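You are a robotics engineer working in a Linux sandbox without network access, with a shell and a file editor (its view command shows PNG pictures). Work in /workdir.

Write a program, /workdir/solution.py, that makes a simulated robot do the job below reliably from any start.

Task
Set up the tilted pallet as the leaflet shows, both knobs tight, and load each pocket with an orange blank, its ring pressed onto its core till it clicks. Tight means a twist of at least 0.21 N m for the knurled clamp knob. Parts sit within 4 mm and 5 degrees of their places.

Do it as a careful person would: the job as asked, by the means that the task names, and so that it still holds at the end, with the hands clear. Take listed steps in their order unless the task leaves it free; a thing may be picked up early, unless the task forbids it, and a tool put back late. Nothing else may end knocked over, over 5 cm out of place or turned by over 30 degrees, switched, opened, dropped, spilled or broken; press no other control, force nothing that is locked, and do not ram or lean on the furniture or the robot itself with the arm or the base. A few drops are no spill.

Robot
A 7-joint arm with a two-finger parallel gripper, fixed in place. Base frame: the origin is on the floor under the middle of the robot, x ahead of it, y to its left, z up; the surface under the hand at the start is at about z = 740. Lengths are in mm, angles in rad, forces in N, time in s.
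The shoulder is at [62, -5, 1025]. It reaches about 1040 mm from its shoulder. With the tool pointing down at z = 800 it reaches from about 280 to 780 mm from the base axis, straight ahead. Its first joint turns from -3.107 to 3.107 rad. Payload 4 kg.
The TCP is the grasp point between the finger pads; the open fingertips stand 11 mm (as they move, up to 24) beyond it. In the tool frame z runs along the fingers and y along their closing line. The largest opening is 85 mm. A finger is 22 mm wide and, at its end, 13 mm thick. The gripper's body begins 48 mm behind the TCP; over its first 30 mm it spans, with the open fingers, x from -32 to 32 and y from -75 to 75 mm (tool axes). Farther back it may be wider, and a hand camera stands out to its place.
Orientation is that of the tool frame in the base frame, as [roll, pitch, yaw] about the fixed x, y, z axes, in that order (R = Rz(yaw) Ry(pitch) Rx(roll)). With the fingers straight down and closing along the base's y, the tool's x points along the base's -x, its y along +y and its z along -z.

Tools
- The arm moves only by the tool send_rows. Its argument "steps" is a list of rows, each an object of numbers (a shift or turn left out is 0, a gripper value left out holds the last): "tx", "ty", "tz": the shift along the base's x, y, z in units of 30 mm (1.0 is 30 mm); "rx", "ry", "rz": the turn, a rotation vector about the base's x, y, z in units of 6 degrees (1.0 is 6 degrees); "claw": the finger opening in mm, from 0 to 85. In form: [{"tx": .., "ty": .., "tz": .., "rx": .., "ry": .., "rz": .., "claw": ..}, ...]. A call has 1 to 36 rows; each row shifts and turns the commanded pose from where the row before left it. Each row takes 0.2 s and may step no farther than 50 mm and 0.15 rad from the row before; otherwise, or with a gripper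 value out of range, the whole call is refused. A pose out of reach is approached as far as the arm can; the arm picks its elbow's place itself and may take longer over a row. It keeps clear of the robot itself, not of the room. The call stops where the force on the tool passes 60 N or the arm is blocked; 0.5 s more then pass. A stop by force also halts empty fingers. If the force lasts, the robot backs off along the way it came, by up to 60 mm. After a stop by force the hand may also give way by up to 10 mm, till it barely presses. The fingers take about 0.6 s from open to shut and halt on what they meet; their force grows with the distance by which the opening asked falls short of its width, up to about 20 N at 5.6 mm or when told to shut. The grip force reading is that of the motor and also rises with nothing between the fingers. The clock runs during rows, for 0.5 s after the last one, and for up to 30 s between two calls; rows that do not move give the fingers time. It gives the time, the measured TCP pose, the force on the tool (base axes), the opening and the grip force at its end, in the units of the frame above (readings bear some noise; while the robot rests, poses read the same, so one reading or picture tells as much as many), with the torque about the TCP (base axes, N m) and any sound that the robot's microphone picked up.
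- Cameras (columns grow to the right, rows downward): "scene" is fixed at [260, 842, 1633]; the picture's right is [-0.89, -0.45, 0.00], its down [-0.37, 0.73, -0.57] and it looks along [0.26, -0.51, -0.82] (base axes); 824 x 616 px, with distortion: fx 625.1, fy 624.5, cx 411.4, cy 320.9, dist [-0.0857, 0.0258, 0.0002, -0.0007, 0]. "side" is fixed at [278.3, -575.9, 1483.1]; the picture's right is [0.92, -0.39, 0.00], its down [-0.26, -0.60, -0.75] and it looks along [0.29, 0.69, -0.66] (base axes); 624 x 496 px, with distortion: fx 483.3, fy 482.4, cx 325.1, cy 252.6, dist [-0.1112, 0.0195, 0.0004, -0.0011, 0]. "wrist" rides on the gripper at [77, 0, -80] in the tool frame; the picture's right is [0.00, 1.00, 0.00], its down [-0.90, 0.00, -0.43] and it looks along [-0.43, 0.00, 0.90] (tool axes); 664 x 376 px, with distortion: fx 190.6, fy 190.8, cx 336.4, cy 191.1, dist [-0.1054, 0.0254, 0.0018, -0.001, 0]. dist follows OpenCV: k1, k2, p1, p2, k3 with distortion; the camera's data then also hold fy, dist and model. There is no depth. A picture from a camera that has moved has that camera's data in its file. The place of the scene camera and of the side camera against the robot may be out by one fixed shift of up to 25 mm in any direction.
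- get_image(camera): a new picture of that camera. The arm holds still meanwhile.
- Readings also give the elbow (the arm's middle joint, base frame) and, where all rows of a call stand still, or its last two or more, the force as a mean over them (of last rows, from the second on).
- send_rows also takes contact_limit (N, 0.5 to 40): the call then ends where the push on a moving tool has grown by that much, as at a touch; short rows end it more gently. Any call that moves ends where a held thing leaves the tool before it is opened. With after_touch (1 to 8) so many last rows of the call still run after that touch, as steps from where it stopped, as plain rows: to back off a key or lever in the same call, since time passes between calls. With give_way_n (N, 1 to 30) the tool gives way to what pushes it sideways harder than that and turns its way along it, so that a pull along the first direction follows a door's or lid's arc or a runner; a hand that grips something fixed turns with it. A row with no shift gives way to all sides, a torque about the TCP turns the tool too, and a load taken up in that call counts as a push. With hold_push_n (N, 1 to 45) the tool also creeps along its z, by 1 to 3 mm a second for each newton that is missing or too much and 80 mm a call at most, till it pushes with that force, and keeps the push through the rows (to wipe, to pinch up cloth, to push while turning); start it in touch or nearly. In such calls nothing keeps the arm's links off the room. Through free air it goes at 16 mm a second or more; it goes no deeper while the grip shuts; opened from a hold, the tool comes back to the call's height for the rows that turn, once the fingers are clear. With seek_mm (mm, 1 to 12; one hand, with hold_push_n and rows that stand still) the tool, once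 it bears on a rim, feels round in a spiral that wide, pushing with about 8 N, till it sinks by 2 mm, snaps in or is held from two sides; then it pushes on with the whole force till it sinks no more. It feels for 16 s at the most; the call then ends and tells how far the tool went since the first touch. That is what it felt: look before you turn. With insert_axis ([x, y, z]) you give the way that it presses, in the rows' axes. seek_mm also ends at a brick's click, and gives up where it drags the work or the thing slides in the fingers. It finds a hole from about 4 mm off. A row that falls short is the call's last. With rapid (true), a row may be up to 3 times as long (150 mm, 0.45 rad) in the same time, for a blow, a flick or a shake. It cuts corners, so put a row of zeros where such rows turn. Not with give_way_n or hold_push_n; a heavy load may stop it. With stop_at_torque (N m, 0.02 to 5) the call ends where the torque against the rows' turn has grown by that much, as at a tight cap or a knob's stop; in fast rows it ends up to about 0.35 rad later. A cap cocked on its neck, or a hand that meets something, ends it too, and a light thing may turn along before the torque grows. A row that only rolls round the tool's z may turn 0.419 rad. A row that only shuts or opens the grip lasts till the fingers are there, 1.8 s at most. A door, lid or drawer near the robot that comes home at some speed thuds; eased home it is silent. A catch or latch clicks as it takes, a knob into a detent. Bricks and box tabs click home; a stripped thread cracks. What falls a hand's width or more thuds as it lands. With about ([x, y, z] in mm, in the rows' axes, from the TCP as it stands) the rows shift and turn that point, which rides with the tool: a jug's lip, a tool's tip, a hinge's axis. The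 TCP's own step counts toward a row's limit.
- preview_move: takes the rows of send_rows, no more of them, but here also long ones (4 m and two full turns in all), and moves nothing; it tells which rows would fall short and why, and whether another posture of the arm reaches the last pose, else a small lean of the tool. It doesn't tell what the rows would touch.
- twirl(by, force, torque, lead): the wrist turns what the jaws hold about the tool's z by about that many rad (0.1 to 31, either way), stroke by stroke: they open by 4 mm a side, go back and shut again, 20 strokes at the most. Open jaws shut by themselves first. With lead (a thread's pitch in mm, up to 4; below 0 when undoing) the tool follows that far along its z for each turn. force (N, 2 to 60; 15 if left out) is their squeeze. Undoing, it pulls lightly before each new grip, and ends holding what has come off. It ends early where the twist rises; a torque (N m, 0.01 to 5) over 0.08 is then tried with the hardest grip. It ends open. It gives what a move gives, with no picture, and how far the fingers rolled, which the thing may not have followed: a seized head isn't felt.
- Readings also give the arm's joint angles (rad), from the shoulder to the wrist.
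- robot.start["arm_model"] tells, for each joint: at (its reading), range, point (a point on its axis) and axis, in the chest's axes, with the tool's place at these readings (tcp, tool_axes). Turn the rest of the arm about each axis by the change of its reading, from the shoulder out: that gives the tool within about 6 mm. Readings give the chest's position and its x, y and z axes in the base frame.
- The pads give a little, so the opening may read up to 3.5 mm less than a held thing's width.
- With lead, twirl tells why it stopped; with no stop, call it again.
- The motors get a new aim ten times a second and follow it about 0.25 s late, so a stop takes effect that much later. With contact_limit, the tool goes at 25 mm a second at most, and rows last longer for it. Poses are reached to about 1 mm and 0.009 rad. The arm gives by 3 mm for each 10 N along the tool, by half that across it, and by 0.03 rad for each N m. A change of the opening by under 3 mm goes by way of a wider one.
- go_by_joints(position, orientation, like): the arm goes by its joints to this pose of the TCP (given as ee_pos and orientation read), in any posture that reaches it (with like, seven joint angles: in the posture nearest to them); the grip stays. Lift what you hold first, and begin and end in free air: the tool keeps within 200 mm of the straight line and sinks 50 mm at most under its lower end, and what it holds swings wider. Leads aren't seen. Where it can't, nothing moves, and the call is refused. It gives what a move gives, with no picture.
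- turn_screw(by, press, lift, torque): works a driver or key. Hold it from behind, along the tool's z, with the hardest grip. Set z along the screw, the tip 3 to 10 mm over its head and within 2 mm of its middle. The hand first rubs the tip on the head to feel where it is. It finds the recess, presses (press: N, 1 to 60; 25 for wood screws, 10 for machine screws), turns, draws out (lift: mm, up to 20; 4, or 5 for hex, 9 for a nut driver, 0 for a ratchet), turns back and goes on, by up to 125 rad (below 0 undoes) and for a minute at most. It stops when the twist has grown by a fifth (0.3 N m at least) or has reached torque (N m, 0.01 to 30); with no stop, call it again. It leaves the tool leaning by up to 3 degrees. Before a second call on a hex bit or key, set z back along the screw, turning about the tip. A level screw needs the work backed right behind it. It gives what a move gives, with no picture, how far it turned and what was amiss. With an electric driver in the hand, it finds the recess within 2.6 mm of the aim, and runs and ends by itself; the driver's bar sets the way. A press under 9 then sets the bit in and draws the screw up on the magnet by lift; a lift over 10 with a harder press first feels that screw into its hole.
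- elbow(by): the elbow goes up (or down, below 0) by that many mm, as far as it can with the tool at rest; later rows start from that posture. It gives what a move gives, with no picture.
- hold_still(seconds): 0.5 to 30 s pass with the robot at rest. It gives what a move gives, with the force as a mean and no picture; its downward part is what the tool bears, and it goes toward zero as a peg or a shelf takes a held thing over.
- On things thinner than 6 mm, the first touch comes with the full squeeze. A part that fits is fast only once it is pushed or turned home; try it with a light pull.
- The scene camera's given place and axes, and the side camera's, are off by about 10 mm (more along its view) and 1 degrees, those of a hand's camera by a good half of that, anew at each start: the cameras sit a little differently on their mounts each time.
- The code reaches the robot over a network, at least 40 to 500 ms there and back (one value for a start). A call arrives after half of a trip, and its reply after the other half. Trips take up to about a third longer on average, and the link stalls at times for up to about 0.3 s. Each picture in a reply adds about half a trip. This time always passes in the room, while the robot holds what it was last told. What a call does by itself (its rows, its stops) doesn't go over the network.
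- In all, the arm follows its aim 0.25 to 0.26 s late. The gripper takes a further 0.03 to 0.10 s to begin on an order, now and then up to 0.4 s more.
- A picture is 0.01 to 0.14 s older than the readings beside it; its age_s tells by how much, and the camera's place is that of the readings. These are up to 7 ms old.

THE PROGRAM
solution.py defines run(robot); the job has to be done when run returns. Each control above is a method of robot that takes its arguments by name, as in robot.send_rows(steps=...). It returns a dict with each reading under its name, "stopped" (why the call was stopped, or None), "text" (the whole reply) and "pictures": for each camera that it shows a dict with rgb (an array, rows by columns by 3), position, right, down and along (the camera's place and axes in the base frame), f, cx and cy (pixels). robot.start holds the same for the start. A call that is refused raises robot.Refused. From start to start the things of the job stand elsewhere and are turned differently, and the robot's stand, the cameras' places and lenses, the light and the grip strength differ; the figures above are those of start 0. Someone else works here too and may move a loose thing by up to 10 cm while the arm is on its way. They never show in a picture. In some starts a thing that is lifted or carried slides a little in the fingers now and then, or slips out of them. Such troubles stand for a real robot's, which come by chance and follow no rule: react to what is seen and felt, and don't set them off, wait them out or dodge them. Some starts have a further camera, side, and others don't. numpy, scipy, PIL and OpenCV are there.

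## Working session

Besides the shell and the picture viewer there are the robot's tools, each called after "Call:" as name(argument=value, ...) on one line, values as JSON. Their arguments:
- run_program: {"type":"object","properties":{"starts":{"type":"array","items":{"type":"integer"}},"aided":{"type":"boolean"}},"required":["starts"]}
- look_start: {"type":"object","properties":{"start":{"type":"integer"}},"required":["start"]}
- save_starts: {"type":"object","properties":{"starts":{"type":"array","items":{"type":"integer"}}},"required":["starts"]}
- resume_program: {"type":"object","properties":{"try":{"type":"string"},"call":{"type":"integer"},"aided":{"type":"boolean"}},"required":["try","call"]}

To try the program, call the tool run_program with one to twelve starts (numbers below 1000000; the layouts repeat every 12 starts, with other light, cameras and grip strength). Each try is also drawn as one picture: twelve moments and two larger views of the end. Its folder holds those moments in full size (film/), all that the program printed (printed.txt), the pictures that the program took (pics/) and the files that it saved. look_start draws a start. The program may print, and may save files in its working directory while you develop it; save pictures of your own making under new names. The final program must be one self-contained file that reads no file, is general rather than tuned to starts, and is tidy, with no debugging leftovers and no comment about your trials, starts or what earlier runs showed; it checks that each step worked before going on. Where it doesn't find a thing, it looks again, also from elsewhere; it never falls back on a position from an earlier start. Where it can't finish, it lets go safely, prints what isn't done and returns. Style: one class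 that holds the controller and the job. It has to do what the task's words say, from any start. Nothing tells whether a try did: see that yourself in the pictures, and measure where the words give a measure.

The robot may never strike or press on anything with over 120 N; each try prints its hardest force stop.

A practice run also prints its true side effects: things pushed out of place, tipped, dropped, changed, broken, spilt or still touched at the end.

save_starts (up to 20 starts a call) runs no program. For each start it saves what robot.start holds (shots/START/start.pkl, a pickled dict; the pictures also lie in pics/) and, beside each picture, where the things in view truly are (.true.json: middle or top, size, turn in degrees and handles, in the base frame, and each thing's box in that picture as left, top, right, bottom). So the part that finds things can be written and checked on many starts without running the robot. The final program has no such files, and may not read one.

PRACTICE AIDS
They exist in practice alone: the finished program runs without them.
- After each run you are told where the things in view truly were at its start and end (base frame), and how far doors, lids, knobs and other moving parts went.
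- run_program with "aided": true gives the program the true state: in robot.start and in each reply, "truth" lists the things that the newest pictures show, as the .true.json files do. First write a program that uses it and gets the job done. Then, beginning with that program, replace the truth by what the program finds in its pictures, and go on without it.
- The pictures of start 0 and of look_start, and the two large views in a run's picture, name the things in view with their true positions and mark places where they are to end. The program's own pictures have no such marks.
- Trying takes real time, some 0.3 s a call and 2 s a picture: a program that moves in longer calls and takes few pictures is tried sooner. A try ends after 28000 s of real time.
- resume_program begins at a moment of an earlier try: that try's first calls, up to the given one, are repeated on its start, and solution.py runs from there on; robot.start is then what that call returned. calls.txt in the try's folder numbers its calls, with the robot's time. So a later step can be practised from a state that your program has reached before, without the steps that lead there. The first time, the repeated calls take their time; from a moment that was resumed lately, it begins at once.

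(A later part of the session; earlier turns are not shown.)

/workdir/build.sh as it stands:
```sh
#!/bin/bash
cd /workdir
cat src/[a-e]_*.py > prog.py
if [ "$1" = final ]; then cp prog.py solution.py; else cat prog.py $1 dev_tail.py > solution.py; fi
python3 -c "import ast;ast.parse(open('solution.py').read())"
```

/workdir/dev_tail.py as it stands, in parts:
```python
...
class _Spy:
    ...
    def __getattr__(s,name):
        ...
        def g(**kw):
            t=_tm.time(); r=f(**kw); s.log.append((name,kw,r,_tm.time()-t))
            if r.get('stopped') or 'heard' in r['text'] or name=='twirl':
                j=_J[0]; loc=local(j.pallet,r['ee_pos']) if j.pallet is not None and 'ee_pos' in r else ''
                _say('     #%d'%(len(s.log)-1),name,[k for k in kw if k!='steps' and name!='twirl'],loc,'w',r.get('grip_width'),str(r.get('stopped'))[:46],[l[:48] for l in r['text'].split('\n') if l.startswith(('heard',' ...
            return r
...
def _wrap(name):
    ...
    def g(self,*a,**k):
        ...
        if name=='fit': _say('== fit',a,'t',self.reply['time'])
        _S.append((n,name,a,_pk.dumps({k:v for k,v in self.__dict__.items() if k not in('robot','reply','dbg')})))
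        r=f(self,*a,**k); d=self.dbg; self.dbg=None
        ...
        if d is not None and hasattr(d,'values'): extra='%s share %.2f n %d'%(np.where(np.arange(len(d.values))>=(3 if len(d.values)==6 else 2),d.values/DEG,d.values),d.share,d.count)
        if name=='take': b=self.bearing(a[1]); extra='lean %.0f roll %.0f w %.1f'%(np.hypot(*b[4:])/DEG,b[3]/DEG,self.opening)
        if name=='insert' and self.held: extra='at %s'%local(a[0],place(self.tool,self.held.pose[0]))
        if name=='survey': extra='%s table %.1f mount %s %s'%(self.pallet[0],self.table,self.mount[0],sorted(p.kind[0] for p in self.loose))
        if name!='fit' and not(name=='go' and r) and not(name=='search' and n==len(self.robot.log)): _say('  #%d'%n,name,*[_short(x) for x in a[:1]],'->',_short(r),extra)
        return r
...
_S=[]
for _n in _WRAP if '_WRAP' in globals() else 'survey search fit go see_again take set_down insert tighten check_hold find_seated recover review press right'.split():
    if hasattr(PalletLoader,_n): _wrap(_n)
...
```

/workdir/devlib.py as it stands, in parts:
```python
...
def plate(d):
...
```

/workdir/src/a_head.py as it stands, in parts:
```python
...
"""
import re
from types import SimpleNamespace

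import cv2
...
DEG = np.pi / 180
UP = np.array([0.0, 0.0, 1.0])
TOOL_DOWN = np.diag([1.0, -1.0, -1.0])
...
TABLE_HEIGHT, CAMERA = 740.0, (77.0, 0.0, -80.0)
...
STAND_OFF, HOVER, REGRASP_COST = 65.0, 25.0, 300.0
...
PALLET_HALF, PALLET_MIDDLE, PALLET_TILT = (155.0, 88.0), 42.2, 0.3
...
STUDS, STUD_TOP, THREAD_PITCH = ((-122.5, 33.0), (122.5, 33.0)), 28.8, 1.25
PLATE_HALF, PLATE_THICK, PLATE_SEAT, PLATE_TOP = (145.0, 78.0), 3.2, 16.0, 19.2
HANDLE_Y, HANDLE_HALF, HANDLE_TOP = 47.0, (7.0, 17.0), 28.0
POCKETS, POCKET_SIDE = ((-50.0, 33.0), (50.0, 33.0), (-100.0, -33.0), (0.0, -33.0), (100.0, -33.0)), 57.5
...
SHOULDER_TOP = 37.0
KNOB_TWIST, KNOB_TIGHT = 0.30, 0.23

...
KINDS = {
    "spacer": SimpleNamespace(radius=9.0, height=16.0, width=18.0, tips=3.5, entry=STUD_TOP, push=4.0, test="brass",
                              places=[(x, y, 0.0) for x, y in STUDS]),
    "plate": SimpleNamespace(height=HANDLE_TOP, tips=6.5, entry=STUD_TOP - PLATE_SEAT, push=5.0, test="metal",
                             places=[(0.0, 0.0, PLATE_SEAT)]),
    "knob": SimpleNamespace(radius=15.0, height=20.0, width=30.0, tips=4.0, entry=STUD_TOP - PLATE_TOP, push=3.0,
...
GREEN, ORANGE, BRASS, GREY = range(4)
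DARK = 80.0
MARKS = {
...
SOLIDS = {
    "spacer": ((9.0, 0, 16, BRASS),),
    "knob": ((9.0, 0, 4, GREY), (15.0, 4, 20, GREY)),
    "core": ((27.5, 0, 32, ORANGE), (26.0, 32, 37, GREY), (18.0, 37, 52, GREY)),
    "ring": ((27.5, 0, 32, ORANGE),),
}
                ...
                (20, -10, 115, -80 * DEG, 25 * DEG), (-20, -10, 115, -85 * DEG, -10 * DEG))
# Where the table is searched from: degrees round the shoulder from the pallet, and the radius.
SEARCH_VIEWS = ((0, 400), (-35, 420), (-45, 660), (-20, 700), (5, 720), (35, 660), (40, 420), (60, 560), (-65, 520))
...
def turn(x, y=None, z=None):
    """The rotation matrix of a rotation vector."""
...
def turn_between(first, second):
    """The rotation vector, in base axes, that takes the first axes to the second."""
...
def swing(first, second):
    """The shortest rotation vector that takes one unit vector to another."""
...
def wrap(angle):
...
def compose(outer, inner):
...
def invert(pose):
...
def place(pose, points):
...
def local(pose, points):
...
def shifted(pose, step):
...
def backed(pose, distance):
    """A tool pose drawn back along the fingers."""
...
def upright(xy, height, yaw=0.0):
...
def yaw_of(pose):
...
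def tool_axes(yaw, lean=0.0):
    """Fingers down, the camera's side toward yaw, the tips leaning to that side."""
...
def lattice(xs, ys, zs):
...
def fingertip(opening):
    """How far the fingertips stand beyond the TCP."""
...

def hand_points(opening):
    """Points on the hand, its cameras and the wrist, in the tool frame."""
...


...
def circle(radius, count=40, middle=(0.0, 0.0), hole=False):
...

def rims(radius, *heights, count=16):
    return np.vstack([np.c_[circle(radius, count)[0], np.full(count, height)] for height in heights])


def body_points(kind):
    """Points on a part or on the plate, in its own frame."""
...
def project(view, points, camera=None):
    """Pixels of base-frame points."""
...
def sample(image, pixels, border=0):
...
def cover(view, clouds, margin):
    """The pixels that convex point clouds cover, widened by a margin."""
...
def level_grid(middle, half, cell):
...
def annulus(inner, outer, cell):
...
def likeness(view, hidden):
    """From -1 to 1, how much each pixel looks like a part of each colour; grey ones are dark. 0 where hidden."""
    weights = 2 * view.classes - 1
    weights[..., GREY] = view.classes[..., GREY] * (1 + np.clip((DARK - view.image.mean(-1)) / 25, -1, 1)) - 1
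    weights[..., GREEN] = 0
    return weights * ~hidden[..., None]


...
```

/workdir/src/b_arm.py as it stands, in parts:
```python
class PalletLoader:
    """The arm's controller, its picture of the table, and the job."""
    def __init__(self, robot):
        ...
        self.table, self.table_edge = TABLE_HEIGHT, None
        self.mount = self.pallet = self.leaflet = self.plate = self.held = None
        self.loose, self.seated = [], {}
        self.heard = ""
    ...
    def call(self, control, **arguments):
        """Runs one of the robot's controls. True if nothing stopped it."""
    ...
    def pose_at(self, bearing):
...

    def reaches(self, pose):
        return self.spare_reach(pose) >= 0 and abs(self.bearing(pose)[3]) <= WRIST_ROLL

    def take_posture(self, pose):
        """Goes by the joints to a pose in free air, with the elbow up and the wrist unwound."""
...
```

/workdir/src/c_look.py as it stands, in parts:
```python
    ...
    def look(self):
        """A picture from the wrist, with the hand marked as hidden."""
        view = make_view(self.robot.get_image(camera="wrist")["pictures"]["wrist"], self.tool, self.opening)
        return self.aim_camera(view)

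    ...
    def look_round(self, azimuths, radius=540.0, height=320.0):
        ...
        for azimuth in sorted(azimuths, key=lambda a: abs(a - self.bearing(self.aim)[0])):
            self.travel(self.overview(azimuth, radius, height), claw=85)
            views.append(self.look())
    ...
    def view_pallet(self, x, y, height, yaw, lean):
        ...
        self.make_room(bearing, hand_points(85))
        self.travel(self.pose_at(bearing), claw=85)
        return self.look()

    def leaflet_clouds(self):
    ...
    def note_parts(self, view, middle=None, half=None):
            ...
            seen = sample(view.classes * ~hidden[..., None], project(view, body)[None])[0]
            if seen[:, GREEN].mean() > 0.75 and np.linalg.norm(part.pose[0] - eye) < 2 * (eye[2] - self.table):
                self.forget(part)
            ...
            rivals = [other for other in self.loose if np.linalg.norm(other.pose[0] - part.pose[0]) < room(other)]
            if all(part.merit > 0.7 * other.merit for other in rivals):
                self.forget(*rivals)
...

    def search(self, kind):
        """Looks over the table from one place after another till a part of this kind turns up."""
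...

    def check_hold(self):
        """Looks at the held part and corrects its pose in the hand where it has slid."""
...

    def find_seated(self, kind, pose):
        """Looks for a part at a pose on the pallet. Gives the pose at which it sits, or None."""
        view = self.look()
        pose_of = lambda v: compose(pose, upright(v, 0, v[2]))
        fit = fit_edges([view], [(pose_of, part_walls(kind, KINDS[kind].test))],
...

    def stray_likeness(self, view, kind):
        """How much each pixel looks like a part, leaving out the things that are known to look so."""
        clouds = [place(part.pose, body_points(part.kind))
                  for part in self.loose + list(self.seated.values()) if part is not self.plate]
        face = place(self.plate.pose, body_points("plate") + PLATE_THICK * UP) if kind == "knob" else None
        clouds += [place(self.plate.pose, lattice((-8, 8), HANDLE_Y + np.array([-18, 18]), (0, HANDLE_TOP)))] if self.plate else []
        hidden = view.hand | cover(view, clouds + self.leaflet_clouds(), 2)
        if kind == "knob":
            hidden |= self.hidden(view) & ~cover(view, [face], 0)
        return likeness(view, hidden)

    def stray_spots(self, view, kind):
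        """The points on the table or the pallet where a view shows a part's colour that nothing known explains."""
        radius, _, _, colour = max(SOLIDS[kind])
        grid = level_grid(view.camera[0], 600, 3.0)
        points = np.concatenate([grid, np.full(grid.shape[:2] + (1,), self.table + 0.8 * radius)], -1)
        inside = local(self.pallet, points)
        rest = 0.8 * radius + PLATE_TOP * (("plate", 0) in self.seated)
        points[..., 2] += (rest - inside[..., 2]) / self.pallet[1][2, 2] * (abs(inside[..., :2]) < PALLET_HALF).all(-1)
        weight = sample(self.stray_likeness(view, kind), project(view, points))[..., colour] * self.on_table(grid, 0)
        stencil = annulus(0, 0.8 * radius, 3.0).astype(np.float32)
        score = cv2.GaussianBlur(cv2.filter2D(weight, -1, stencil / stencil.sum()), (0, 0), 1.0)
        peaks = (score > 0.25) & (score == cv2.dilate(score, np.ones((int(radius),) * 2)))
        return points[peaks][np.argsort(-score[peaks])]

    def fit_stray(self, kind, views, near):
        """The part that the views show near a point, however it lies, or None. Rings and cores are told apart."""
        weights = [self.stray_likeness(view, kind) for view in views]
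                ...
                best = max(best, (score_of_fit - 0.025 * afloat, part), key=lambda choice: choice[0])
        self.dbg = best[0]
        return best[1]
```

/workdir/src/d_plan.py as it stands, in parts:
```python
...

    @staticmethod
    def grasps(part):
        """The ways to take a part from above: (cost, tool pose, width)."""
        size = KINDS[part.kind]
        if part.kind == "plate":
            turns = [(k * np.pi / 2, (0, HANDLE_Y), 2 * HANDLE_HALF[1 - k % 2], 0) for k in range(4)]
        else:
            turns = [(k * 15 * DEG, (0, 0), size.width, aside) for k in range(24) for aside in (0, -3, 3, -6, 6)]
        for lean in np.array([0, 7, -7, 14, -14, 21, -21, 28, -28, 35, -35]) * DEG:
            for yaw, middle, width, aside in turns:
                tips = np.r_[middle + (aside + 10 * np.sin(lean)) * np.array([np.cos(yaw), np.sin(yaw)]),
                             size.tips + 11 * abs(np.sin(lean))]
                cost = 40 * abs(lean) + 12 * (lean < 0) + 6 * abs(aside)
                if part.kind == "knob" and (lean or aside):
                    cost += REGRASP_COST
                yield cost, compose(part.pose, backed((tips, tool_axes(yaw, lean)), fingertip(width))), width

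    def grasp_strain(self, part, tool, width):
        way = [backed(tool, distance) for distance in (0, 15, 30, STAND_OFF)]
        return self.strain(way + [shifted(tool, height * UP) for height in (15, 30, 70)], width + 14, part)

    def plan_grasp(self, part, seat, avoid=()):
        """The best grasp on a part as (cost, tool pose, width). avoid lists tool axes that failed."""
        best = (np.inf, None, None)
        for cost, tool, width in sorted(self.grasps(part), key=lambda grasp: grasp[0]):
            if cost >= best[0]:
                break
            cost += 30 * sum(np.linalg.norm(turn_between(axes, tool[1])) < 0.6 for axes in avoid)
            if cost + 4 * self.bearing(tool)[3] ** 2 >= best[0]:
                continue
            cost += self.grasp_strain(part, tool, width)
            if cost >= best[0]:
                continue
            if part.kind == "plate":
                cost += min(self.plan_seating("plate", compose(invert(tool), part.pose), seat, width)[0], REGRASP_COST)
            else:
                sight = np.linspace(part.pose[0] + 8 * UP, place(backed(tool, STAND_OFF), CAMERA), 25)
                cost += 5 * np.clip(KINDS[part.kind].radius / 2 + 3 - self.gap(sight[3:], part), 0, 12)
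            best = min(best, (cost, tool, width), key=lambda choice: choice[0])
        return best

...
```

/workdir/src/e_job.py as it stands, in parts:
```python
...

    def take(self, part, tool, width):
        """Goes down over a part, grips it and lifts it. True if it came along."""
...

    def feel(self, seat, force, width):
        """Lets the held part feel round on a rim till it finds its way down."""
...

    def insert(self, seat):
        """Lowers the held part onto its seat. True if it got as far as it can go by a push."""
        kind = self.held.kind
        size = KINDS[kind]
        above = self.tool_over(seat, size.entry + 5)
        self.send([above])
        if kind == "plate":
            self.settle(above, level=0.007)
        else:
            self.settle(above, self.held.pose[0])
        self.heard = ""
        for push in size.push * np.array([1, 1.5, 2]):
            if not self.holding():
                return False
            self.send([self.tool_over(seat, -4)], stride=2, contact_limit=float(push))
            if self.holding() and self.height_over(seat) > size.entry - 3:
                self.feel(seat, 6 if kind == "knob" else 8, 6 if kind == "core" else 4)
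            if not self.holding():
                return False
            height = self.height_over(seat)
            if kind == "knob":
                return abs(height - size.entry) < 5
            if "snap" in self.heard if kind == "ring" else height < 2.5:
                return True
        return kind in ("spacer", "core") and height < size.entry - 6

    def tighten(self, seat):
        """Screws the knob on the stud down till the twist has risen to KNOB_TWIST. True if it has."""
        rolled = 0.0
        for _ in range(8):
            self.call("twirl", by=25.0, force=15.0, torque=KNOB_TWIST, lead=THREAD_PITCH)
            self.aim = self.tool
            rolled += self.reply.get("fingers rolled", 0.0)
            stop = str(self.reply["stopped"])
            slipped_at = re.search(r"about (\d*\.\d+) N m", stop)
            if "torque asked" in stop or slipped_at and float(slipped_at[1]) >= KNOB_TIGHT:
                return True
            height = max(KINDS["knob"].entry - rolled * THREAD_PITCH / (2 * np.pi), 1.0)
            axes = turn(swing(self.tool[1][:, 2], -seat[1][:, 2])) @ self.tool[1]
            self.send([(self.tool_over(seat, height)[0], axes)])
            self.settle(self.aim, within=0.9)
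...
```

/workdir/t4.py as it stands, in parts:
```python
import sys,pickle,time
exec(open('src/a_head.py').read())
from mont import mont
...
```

View /workdir/v/m.png

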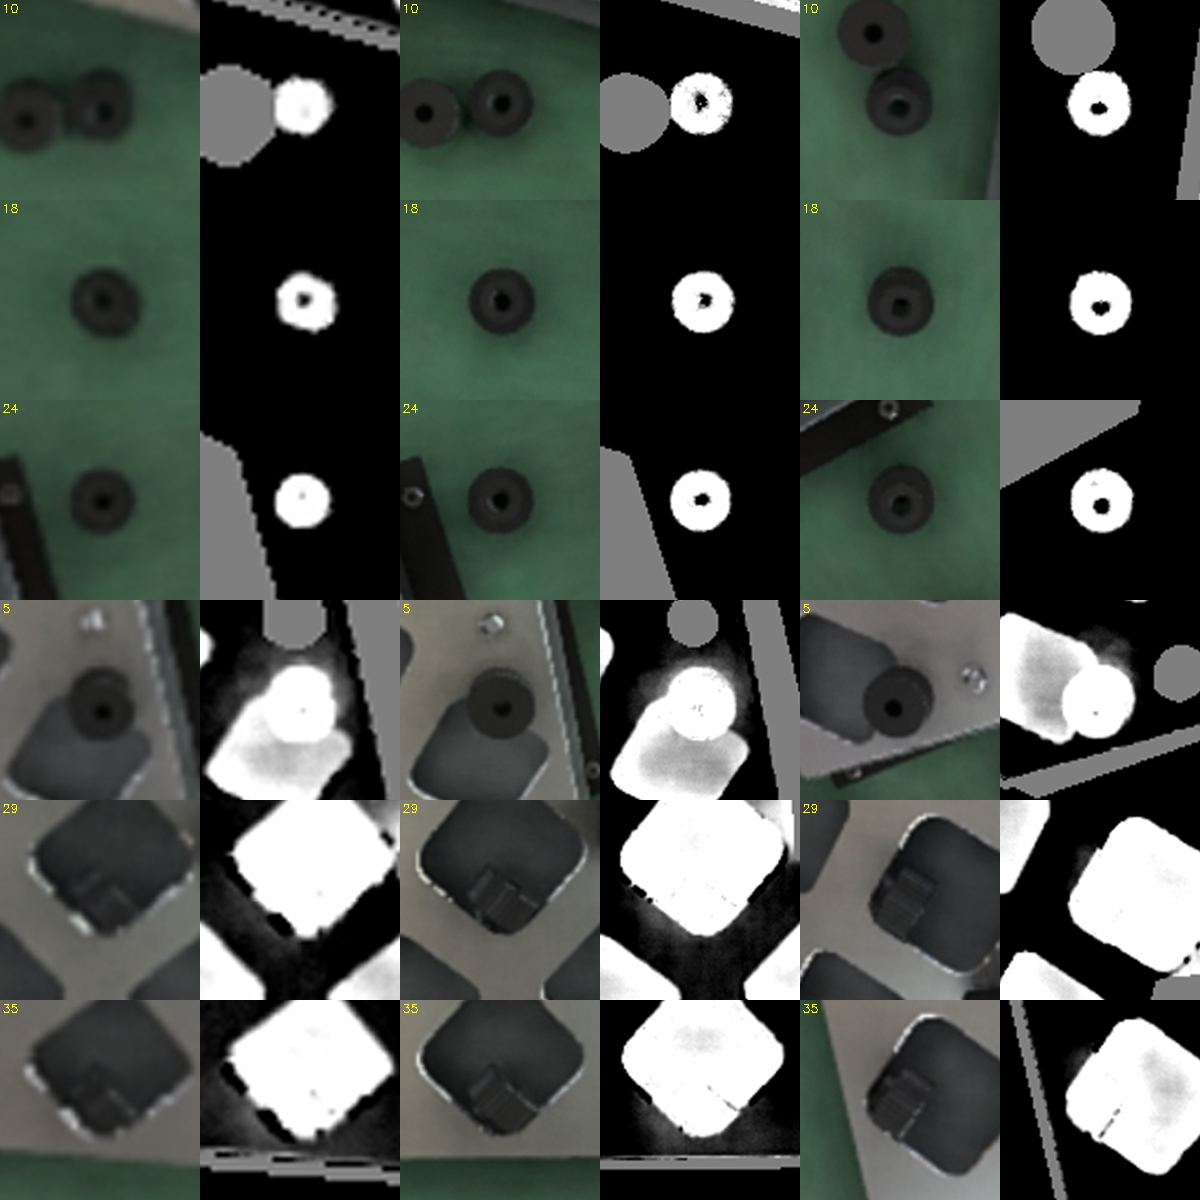

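```bash
cd /workdir && python3 - <<'E'
p='src/a_head.py'; s=open(p).read()
s=s.replace('''    weights[..., GREY] = view.classes[..., GREY] * (1 + np.clip((DARK - view.image.mean(-1)) / 25, -1, 1)) - 1
''','''    weights[..., GREY] = np.clip((DARK - view.image.mean(-1) - 2.5 * np.ptp(view.image, axis=-1)) / 22, -1, 1)
''').replace("DARK = 80.0","DARK = 88.0")
s=s.replace('''# Where the table is searched from''','''# How a fallen part is looked at: the tool's yaw, from straight outward, and its lean.
STRAY_VIEWS = ((0, -8 * DEG), (100 * DEG, -8 * DEG), (0, 42 * DEG), (-100 * DEG, -8 * DEG))
# Where the table is searched from''')
s=s.replace('''def rims(radius''','''def middle_of(part):
    return place(part.pose, KINDS[part.kind].height / 2 * UP)


def rims(radius''')
open(p,'w').write(s)

p='src/c_look.py'; s=open(p).read()
a=s.index("    def stray_likeness"); b=s.index("    def fit_stray")
s=s[:a]+'''    def stray_likeness(self, view, kind):
        """How much each pixel looks like a part, leaving out the things that are known to look so."""
        clouds = [place(part.pose, body_points(part.kind))
                  for part in self.loose + list(self.seated.values()) if part is not self.plate]
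        hidden = view.hand | cover(view, clouds + self.leaflet_clouds(), 2)
        if kind == "knob":
            dark = [np.c_[circle(POCKET_SIDE * 0.7, 4)[0] @ turn(0, 0, np.pi / 4)[:2, :2] + middle, np.full(4, PLATE_THICK)]
                    for middle in POCKETS] + [lattice((-8, 8), (HANDLE_Y - 18, HANDLE_Y + 18), (0, HANDLE_TOP))]
            face = cover(view, [place(self.plate.pose, body_points("plate") * 0.94 + PLATE_THICK * UP)], 0)
            hidden |= self.hidden(view) & ~face | cover(view, [place(self.plate.pose, cloud) for cloud in dark], 2)
        return likeness(view, hidden)

    def stray_spots(self, view, kind):
        """The points on the table or the pallet where a view shows a part's colour that nothing known explains."""
        radius, _, _, colour = max(SOLIDS[kind])
        grid = level_grid(view.camera[0], 1.7 * (view.camera[0][2] - self.table), 3.0)
        points = np.concatenate([grid, np.full(grid.shape[:2] + (1,), self.table + 0.8 * radius)], -1)
        inside = local(self.pallet, points)
        rest = 0.8 * radius + PLATE_TOP * (("plate", 0) in self.seated)
        points[..., 2] += (rest - inside[..., 2]) / self.pallet[1][2, 2] * (abs(inside[..., :2]) < PALLET_HALF).all(-1)
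        weight = sample(self.stray_likeness(view, kind), project(view, points))[..., colour] * self.on_table(grid, -10)
        stencil = annulus(0, radius, 3.0).astype(np.float32)
        score = cv2.GaussianBlur(cv2.filter2D(np.maximum(weight, 0), -1, stencil / stencil.sum()), (0, 0), 1.0)
        peaks = (score > (0.1 if kind == "core" else 0.3)) & (score == cv2.dilate(score, np.ones((int(radius),) * 2)))
        return points[peaks]

'''+s[b:]
s=s.replace('''        self.dbg = best[0]
        return best[1]
''','''        self.dbg = best[0]
        return best[1]

    def stands(self, part):
        return part.pose[1][2, 2] > np.cos(13 * DEG) and abs(part.pose[0][2] - self.table) < 3.5

    def examine(self, kind, near):
        """Looks from several sides at what lies near a point, and notes it. Gives the part, or None."""
        views, azimuth = [], self.bearing((near, TOOL_DOWN))[0]
        self.loose.append(SimpleNamespace(kind=kind, pose=upright(near, near[2] - KINDS[kind].height / 4)))
        for yaw, lean in STRAY_VIEWS:
            bearing = self.bearing(backed((near, tool_axes(azimuth + yaw, lean)), 70 + 1.3 * KINDS[kind].radius))
            self.make_room(bearing, hand_points(85))
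            self.go(self.pose_at(bearing), claw=85)
            views.append(self.look())
        self.loose.pop()
        part = self.fit_stray(kind, views, near)
        if part:
            if self.stands(part):
                part.pose = upright(middle_of(part), self.table)
            self.loose.append(part)
        return part

    def search(self, kind, fallen=False, first=()):
        """Looks over the table from one place after another for a part of this kind that stands, or one that
        has fallen. True if one turned up."""
        ahead, tried = self.bearing((self.pallet[0], TOOL_DOWN))[0], []
        for azimuth, radius in [*first, *((ahead + azimuth * DEG, radius) for azimuth, radius in SEARCH_VIEWS)]:
            view, = self.look_round([azimuth], radius)
            if not self.plate:
                self.note_plate([view], view.camera[0], 600)
            if not fallen or kind == "plate":
                self.note_parts(view)
                if self.candidates(kind):
                    return True
                continue
            for spot in sorted(self.stray_spots(view, kind), key=lambda spot: np.linalg.norm(spot - view.camera[0])):
                if all(np.linalg.norm(spot - other) > 40 for other in tried) and len(tried) < 8:
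                    tried.append(spot)
                    part = self.examine(kind, spot)
                    if part and part.kind == kind:
                        return True
        return False
''')
a=s.index("    def search(self, kind):"); b=s.index("    def check_hold")
s=s[:a]+s[b:]
s=s.replace('''            self.travel(self.overview(azimuth, radius, height), claw=85)''','''            self.go(self.overview(azimuth, radius, height), claw=85)''')
s=s.replace('''        self.travel(self.pose_at(bearing), claw=85)
        return self.look()''','''        self.go(self.pose_at(bearing), claw=85)
        return self.look()''')
s=s.replace('''            if all(part.merit > 0.7 * other.merit for other in rivals):''','''            if all(part.merit > 0.7 * other.merit and self.stands(other) for other in rivals):''')
s=s.replace('''            if seen[:, GREEN].mean() > 0.75 and''','''            if self.stands(part) and seen[:, GREEN].mean() > 0.75 and''')
open(p,'w').write(s)

p='src/d_plan.py'; s=open(p).read()
a=s.index("    def grasp_strain")
s=s[:a]+'''    @staticmethod
    def resting(kind, grip, width):
        """How a part held at grip can be put on the table: the way up in the tool frame, and
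        how many more grips it then takes to stand it up (0 standing, 1 lying, 2 on its head)."""
        axis = grip[1][:, 2]
        across = axis * axis[2] - UP
        hand, body = hand_points(width), place(grip, body_points(kind))
        for steps, up in enumerate((axis, across / (np.linalg.norm(across) + 1e-9), -axis)):
            if up[2] < -0.45 and (hand @ up).min() > (body @ up).min() + 1.2:
                return up, steps
        return None, np.inf

    def righting_grasps(self, part):
        """The ways to take a fallen part, across its waist or by its ends: (cost, tool pose, width)."""
        radius, low, high, _ = max(SOLIDS[part.kind])
        height, axis = KINDS[part.kind].height, part.pose[1][:, 2]
        for tilt in np.array([4, 15, 26, 36, 45, 50, 55]) * DEG:
            for azimuth in np.arctan2(axis[1], axis[0]) + np.arange(12) * 30 * DEG:
                along = turn(0, 0, azimuth) @ [np.sin(tilt), 0, -np.cos(tilt)]
                closings = [(np.cross(axis, along), (low + high) / 2, 2 * radius), (axis, height / 2, height)]
                for closing, level, width in closings[:1 + (abs(axis @ along) < 0.5)]:
                    for side in (-1, 1):
                        x = side * np.cross(closing, along)
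                        x, y = x / (np.linalg.norm(x) + 1e-9), side * closing / (np.linalg.norm(closing) + 1e-9)
                        axes = np.stack([x, y, np.cross(x, y)], 1)
                        for depth, aside in ((0.5, 0), (0.25, 0), (0.05, 0), (0.05, -2), (0.05, 2), (-0.15, -1), (-0.15, 1)):
                            tips = place(part.pose, level * UP) + axes @ (aside, 0, depth * radius)
                            yield 20 * tilt + 40 * (abs(y[2]) + 0.5 - depth), backed((tips, axes), fingertip(width)), width

    def grasp_strain(self, part, tool, width):
        way = [backed(tool, distance) for distance in (0, 15, 30, STAND_OFF)]
        return self.strain(way + [shifted(tool, height * UP) for height in (15, 30, 70)], width + 14, part)

    def plan_grasp(self, part, seat, avoid=(), most=np.inf):
        """The best grasp on a part as (cost, tool pose, width), with a cost below most. Each time that the part
        has to be put down and taken again costs REGRASP_COST. avoid lists tool axes that failed."""
        grasps = [(*grasp, False) for grasp in self.grasps(part) if part.pose[1][2, 2] > 0.7]
        if part.kind != "plate" and not self.stands(part):
            grasps += [(cost + REGRASP_COST, tool, width, True) for cost, tool, width in self.righting_grasps(part)]
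        best = (most, None, None)
        for cost, tool, width, righting in sorted(grasps, key=lambda grasp: grasp[0]):
            if cost >= best[0]:
                break
            cost += 30 * sum(np.linalg.norm(turn_between(axes, tool[1])) < 0.6 for axes in avoid)
            grip = compose(invert(tool), part.pose)
            if righting:
                cost += REGRASP_COST * self.resting(part.kind, grip, width)[1]
            if cost + 4 * self.bearing(tool)[3] ** 2 >= best[0]:
                continue
            cost += self.grasp_strain(part, tool, width)
            if cost >= best[0]:
                continue
            if part.kind == "plate":
                cost += min(self.plan_seating("plate", grip, seat, width)[0], REGRASP_COST)
            elif self.stands(part):
                sight = np.linspace(part.pose[0] + 8 * UP, place(backed(tool, STAND_OFF), CAMERA), 25)
                cost += 5 * np.clip(KINDS[part.kind].radius / 2 + 3 - self.gap(sight[3:], part), 0, 12)
            best = min(best, (cost, tool, width), key=lambda choice: choice[0])
        return best

    def free_spot(self, seat=None):
        """The tool pose that rests the held part on a clear place of the table, as upright as the grip
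        allows; with a seat, so that the next grip gets it farther on its way there."""
        held = self.held
        up, steps = self.resting(held.kind, held.pose, held.width)
        if up is None:
            up = -UP
        level = turn(swing(TOOL_DOWN @ up, UP)) @ TOOL_DOWN
        body = place(held.pose, body_points(held.kind))
        foot = body.mean(0) + up * ((body @ up).min() - body.mean(0) @ up)
        spots = [self.pose_at((azimuth, radius, self.table - self.shoulder[2], 0, 0, 0))[0]
                 for azimuth in np.arange(-90, 130, 4) * DEG for radius in range(400, 681, 35)]
        for room in (60, 25):
            for spot in sorted(spots, key=lambda spot: np.linalg.norm(spot - self.tool[0])):
                ahead = self.bearing((spot, TOOL_DOWN))[0]
                for yaw in np.array([0, 90, -90, 45, -45, 135, -135] if steps != 1 else [90, -90]) * DEG:
                    axes = turn(0, 0, ahead + yaw) @ level
                    tool = spot - axes @ foot, axes
                    points, part = place(tool, body), SimpleNamespace(kind=held.kind, pose=compose(tool, held.pose))
                    if (self.on_table(points, room + 15).all() and self.gap(points) > room
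                            and self.strain([shifted(tool, height * UP) for height in (0, 20, 45)], held.width + 10) < 60
                            and (seat is None or self.plan_grasp(part, seat, most=REGRASP_COST * (steps + 1))[1])):
                        return tool
        raise RuntimeError(f"there is no free place to put the {held.kind} down")
'''
open(p,'w').write(s)

p='src/b_arm.py'; s=open(p).read()
s=s.replace("self.plate = self.held = None","self.plate = self.held = self.dropped = None")
a=s.index("    def reaches(self"); b=s.index("    def take_posture")
s=s[:a]+s[b:]
open(p,'w').write(s)

p='src/e_job.py'; s=open(p).read()
s=s.replace('''            self.held = None
        return self.held is not None''','''            self.held, self.dropped = None, self.held
        return self.held is not None''')
a=s.index("    def take(self"); b=s.index("    def feel(")
s=s[:a]+'''    def take(self, part, tool, width, ready):
        """Goes down over a part, grips it and lifts it. True if it came along.
        ready tells whether the grip is one with which it can be seated."""
        if self.send([tool], stride=5, contact_limit=6):
            self.settle(tool, within=0.8)
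        if np.linalg.norm(self.tool[0] - tool[0]) < 5:
            self.grip(0)
            if abs(self.opening - width) < 4:
                planned, measured = (compose(invert(pose), part.pose) for pose in (tool, self.tool))
                grip = np.array([measured[0][0], planned[0][1], measured[0][2]]), planned[1]
                self.held = SimpleNamespace(kind=part.kind, pose=grip, width=width, ready=ready, taken_at=tool[0])
                self.forget(part)
                axis = part.pose[1][:, 2]
                self.send([shifted(self.aim, 30 * (axis if axis[2] > 0.9 else UP))], stride=8)
                return self.holding()
            self.grip(max(width, self.opening) + 14)
        self.send([backed(tool, STAND_OFF)], stride=20)
        return False

    def recover(self):
        """Looks for the part that has left the fingers, first along the way that it was carried."""
        lost, self.dropped = self.dropped, None
        here, there = self.bearing(self.tool)[:2], self.bearing((lost.taken_at, TOOL_DOWN))[:2]
        self.send([shifted(self.aim, 50 * UP)], claw=85)
        self.search(lost.kind, fallen=True, first=[(here + there) / 2, there, here])

    def fetch(self, kind, seat):
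        """Picks up a part of this kind, a fallen one first, after a last look at it from just above."""
        avoid = []
        for _ in range(12):
            if self.dropped:
                self.recover()
            if not (self.candidates(kind) or self.search(kind) or self.search(kind, fallen=True)):
                raise RuntimeError(f"no {kind} was found")
            plans = [(self.plan_grasp(part, seat, avoid), part) for part in self.candidates(kind)]
            plans = [plan for plan in plans if plan[0][1]]
            if not plans:
                raise RuntimeError(f"there is no way to grip the {kind}")
            (cost, tool, width), part = min(plans, key=lambda plan: (self.stands(plan[1]), plan[0][0]))
            self.go(backed(tool, STAND_OFF), claw=width + 14)
            seen = self.see_again(part) if self.stands(part) else part
            if seen:
                moved = np.linalg.norm(seen.pose[0] - part.pose[0]) + 60 * abs(wrap(yaw_of(seen.pose) - yaw_of(part.pose)))
                tool = compose(seen.pose, compose(invert(part.pose), tool))
                if moved > 8 or self.grasp_strain(seen, tool, width) == np.inf:
                    continue
                if self.take(seen, tool, width, ready=cost < REGRASP_COST):
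                    return
                if not self.dropped and not self.stands(seen):
                    self.forget(seen)
                    self.dropped = SimpleNamespace(kind=kind, taken_at=tool[0])
            avoid.append(tool[1])
        raise RuntimeError(f"no {kind} could be picked up")

    def tool_over(self, seat, height):
        """The tool pose that has the held part so high over a seat."""
        return compose(shifted(seat, height * seat[1][:, 2]), invert(self.held.pose))

    def height_over(self, seat):
        return local(seat, place(self.tool, self.held.pose[0]))[2]

    def release(self, away):
        """Lets the held part go and draws the hand clear of it."""
        self.grip(self.held.width + 10)
        self.held = None
        self.send([shifted(self.aim, 45 * away)], stride=15, rest=1)

    def set_down(self, seat=None):
        """Puts the held part on the table. With a seat it is then looked at, to take a better grip on it."""
        held, tool = self.held, self.free_spot(seat)
        if not self.go(shifted(tool, 25 * UP)):
            return
        self.settle(shifted(tool, 25 * UP))
        self.send([shifted(tool, -8 * UP)], stride=2, contact_limit=3)
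        if not self.holding():
            return
        self.release(UP)
        part = SimpleNamespace(kind=held.kind, pose=compose(tool, held.pose))
        if held.kind == "plate":
            self.plate = part
        elif seat is not None and not self.examine(held.kind, middle_of(part)):
            self.dropped = SimpleNamespace(kind=held.kind, taken_at=tool[0])

'''+s[b:]
a=s.index("    def insert(")
s=s[:a]+'''    def insert(self, seat):
        """Lowers the held part onto its seat. True if it got as far as it can go by a push."""
        kind = self.held.kind
        size = KINDS[kind]
        above = self.tool_over(seat, size.entry + 5)
        self.send([above], stride=10, contact_limit=8)
        if kind == "plate":
            self.settle(above, level=0.007)
        else:
            self.settle(above, self.held.pose[0])
        self.heard = ""
        for push, depth in zip(size.push * np.array([1, 1.5, 2]), (4, 7, 10)):
            if not self.holding():
                return False
            self.send([self.tool_over(seat, -depth)], stride=2, contact_limit=float(push))
            if self.holding() and self.height_over(seat) > size.entry - 3:
                self.feel(seat, 6 if kind == "knob" else 8, 6 if kind == "core" else 4)
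            if not self.holding():
                return False
            height = self.height_over(seat)
            if kind == "knob":
                return abs(height - size.entry) < 5
            if "snap" in self.heard if kind == "ring" else height < 2.5:
                return True
        return kind in ("spacer", "core") and height < size.entry - 6

    def twirl(self, by, **options):
        self.call("twirl", by=by, force=15.0, lead=float(np.sign(by)) * THREAD_PITCH, **options)
        self.aim = self.tool
        return abs(self.reply.get("fingers rolled", 0.0))

    def tighten(self, seat):
        """Screws the knob down its stud till it is tight. Where it jams on the way, or never
        comes to a stop, it is taken off again. True if it is tight."""
        rolled = 0.0
        for _ in range(7):
            rolled += self.twirl(25.0, torque=KNOB_TWIST)
            stop = str(self.reply["stopped"])
            slips_at = re.search(r"about (\\d*\\.\\d+) N m", stop)
            if "torque asked" in stop or slips_at and float(slips_at[1]) >= KNOB_TIGHT:
                if rolled > LEAST_KNOB_TURN:
                    return True
                break
            height = max(KINDS["knob"].entry - rolled * THREAD_PITCH / (2 * np.pi), 1.0)
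            axes = turn(swing(self.tool[1][:, 2], -seat[1][:, 2])) @ self.tool[1]
            self.send([(self.tool_over(seat, height)[0], axes)])
            self.settle(self.aim, within=0.9)
        for _ in range(4):
            self.twirl(-25.0)
            if self.opening < self.held.width + 5:
                break
        self.grip(0)
        return False

    def seat_held(self, seat):
        """Carries the held part to its seat, puts it in and lets go. True if that went as it should."""
        kind = self.held.kind
        size, axis = KINDS[kind], seat[1][:, 2]
        if not self.go(self.tool_over(seat, size.entry + HOVER)):
            return False
        self.check_hold()
        if kind == "knob" and np.linalg.norm(self.held.pose[0][:2]) + 25 * np.linalg.norm(self.held.pose[1][:2, 2]) > 5:
            self.held.ready = False
            return False
        if self.insert(seat) and (kind != "knob" or self.tighten(seat)):
            self.release(axis)
            return True
        if self.holding():
            self.send([shifted(self.aim, (size.entry + HOVER - self.height_over(seat)) * axis)], stride=8)
        return False

    def fit(self, kind, index):
        """One step of the leaflet: brings a part to its place and makes sure that it sits there."""
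        misses = 0
        for _ in range(14):
            goal = self.place_of(kind, index)
            if not self.holding():
                self.fetch(kind, goal)
                misses = 0
            held = self.held
            seat = self.plan_seating(kind, held.pose, goal, held.width)[1] if held.ready and misses < 2 else None
            if seat is None:
                self.set_down(goal)
            elif not self.seat_held(seat):
                misses += 1
            elif self.confirm(kind, index, seat):
                return
            else:
                self.dropped = held
        raise RuntimeError(f"a {kind} wouldn't go into its place")

    def confirm(self, kind, index, seat):
        """Looks whether a part sits in its place, from a second side if need be, and notes it there."""
        pose = self.find_seated(kind, seat, self.look())
        if pose is None:
            x, y, _ = local(self.pallet, seat[0])
            pose = self.find_seated(kind, seat, self.view_pallet(x, y, 130, 0, 8 * DEG))
        if pose is not None:
            self.seated[kind, index] = SimpleNamespace(kind=kind, pose=pose)
            self.plate = self.seated.get(("plate", 0), self.plate)
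        return pose is not None

    def withdraw(self):
        """Puts down whatever the hand still holds and takes the hand clear."""
        if self.holding():
            self.set_down()
        azimuth = self.bearing((self.pallet[0], TOOL_DOWN) if self.pallet else self.aim)[0]
        self.go(self.overview(azimuth, 480), claw=85)

    def run(self):
        steps = [(kind, index) for kind, size in KINDS.items() for index in range(len(size.places))]
        try:
            self.survey()
            for step in steps:
                self.fit(*step)
        except (RuntimeError, self.robot.Refused) as trouble:
            print(f"Stopped: {trouble}.")
        try:
            self.withdraw()
        except (RuntimeError, self.robot.Refused) as trouble:
            print(f"The hand isn't clear: {trouble}.")
        left = [f"{kind} {index + 1}" for kind, index in steps if (kind, index) not in self.seated]
        print("Not done: " + ", ".join(left) + "." if left else "The pallet is set up and loaded.")


def run(robot):
    PalletLoader(robot).run()
'''
open(p,'w').write(s)
p='src/c_look.py'; s=open(p).read()
s=s.replace('''    def find_seated(self, kind, pose):
        """Looks for a part at a pose on the pallet. Gives the pose at which it sits, or None."""
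        view = self.look()
''','''    def find_seated(self, kind, pose, view):
        """Looks for a part at a pose on the pallet. Gives the pose at which it sits, or None."""
''')
open(p,'w').write(s)
p='src/a_head.py'; s=open(p).read()
s=s.replace("KNOB_TWIST, KNOB_TIGHT = 0.30, 0.23","# A knob is turned till the twist is KNOB_TWIST; where the fingers slip first, KNOB_TIGHT will do.\nKNOB_TWIST, KNOB_TIGHT, LEAST_KNOB_TURN = 0.30, 0.23, 25.0")
s=s.replace("def hand_points(opening):","@lru_cache(maxsize=32)\ndef hand_points(opening):").replace("import re\n","import re\nfrom functools import lru_cache\n")
open(p,'w').write(s)
s=open('dev_tail.py').read()
s=s.replace("recover review press right'","recover examine confirm'").replace("_S.append((n,name,a,","_S.append((n,name,a[:2] if name=='find_seated' else a,")
s=s.replace("if r.get('stopped') or 'heard'","if r.get('stopped') or 'out of reach' in r['text'] or 'heard'").replace("('heard','fingers r','the tool went')","('heard','fingers r','the tool went','out of r')")
s=s.replace("        if name=='take':","        if name=='examine': extra='near %s'%a[1]+(' tilt %.0f'%(np.arccos(r.pose[1][2,2])/DEG) if r else '')+' sc %.2f'%d\n        if name=='take':")
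s=s.replace("and not(name=='search'","and not(name=='confirm' and r) and not(name=='search'").replace("self.opening)\n        if name=='insert'","self.opening)+' tilt %.0f ready %s'%(np.arccos(min(a[0].pose[1][2,2],1))/DEG,k['ready'])\n        if name=='insert'")
open('dev_tail.py','w').write(s)
E
./build.sh fast.py; sed -i 's/Pool(8)/Pool(2)/' t25.py; OMP_NUM_THREADS=1 python3 t25.py strays.pkl 4 5 9 10 11 12 13 15 17 18 24 27 31 34
```

```text
4 knob true 163 spots 1 rank 0 d 201 | 0.2s 3.7s NONE
5 knob true 17 spots 2 rank 1 d 7 | 0.2s 4.4s knob tilt 166 err [-0.2 -0.5  0. ] sc 0.50 BAD
9 core true 40 spots 1 rank 0 d 11 | 0.2s 8.0s core tilt 45 err [-0.4 -0.5 -0.4] sc 0.46 
10 knob true 180 spots 2 rank 1 d 2 | 0.2s 4.5s knob tilt 168 err [-0.8 -0.8  0.2] sc 0.90 BAD
11 knob true 180 spots 2 rank 1 d 2 | 0.2s 3.9s knob tilt 179 err [-0.6 -0.3 -1.2] sc 0.99 
12 core true 90 spots 1 rank 0 d 9 | 0.2s 6.8s core tilt 93 err [ 0.1 -0.1 -0.3] sc 0.67 
13 core true 23 spots 1 rank 0 d 13 | 0.1s 7.1s core tilt 25 err [-0.1 -0.3 -1.1] sc 0.97 
15 core true 90 spots 1 rank 0 d 11 | 0.1s 7.4s NONE
17 knob true 17 spots 2 rank 1 d 7 | 0.2s 4.1s NONE
18 knob true 180 spots 3 rank 2 d 2 | 0.2s 3.6s knob tilt 179 err [ 0.2 -0.6 -2.2] sc 0.69 
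24 knob true 180 spots 2 rank 1 d 3 | 0.1s 3.3s knob tilt 171 err [-0.4  0.5 -0.3] sc 0.78 BAD
27 core true 90 spots 1 rank 0 d 9 | 0.2s 7.2s core tilt 93 err [-0.5  1.3 -1.6] sc 0.41 
31 core true 90 spots 1 rank 0 d 8 | 0.2s 7.1s ring tilt 90 err [ 9.6  1.3 -0.6] sc 0.84 BAD
34 core true 22 spots 1 rank 0 d 8 | 0.2s 6.3s core tilt 24 err [1.2 0.4 0. ] sc 0.44 
```

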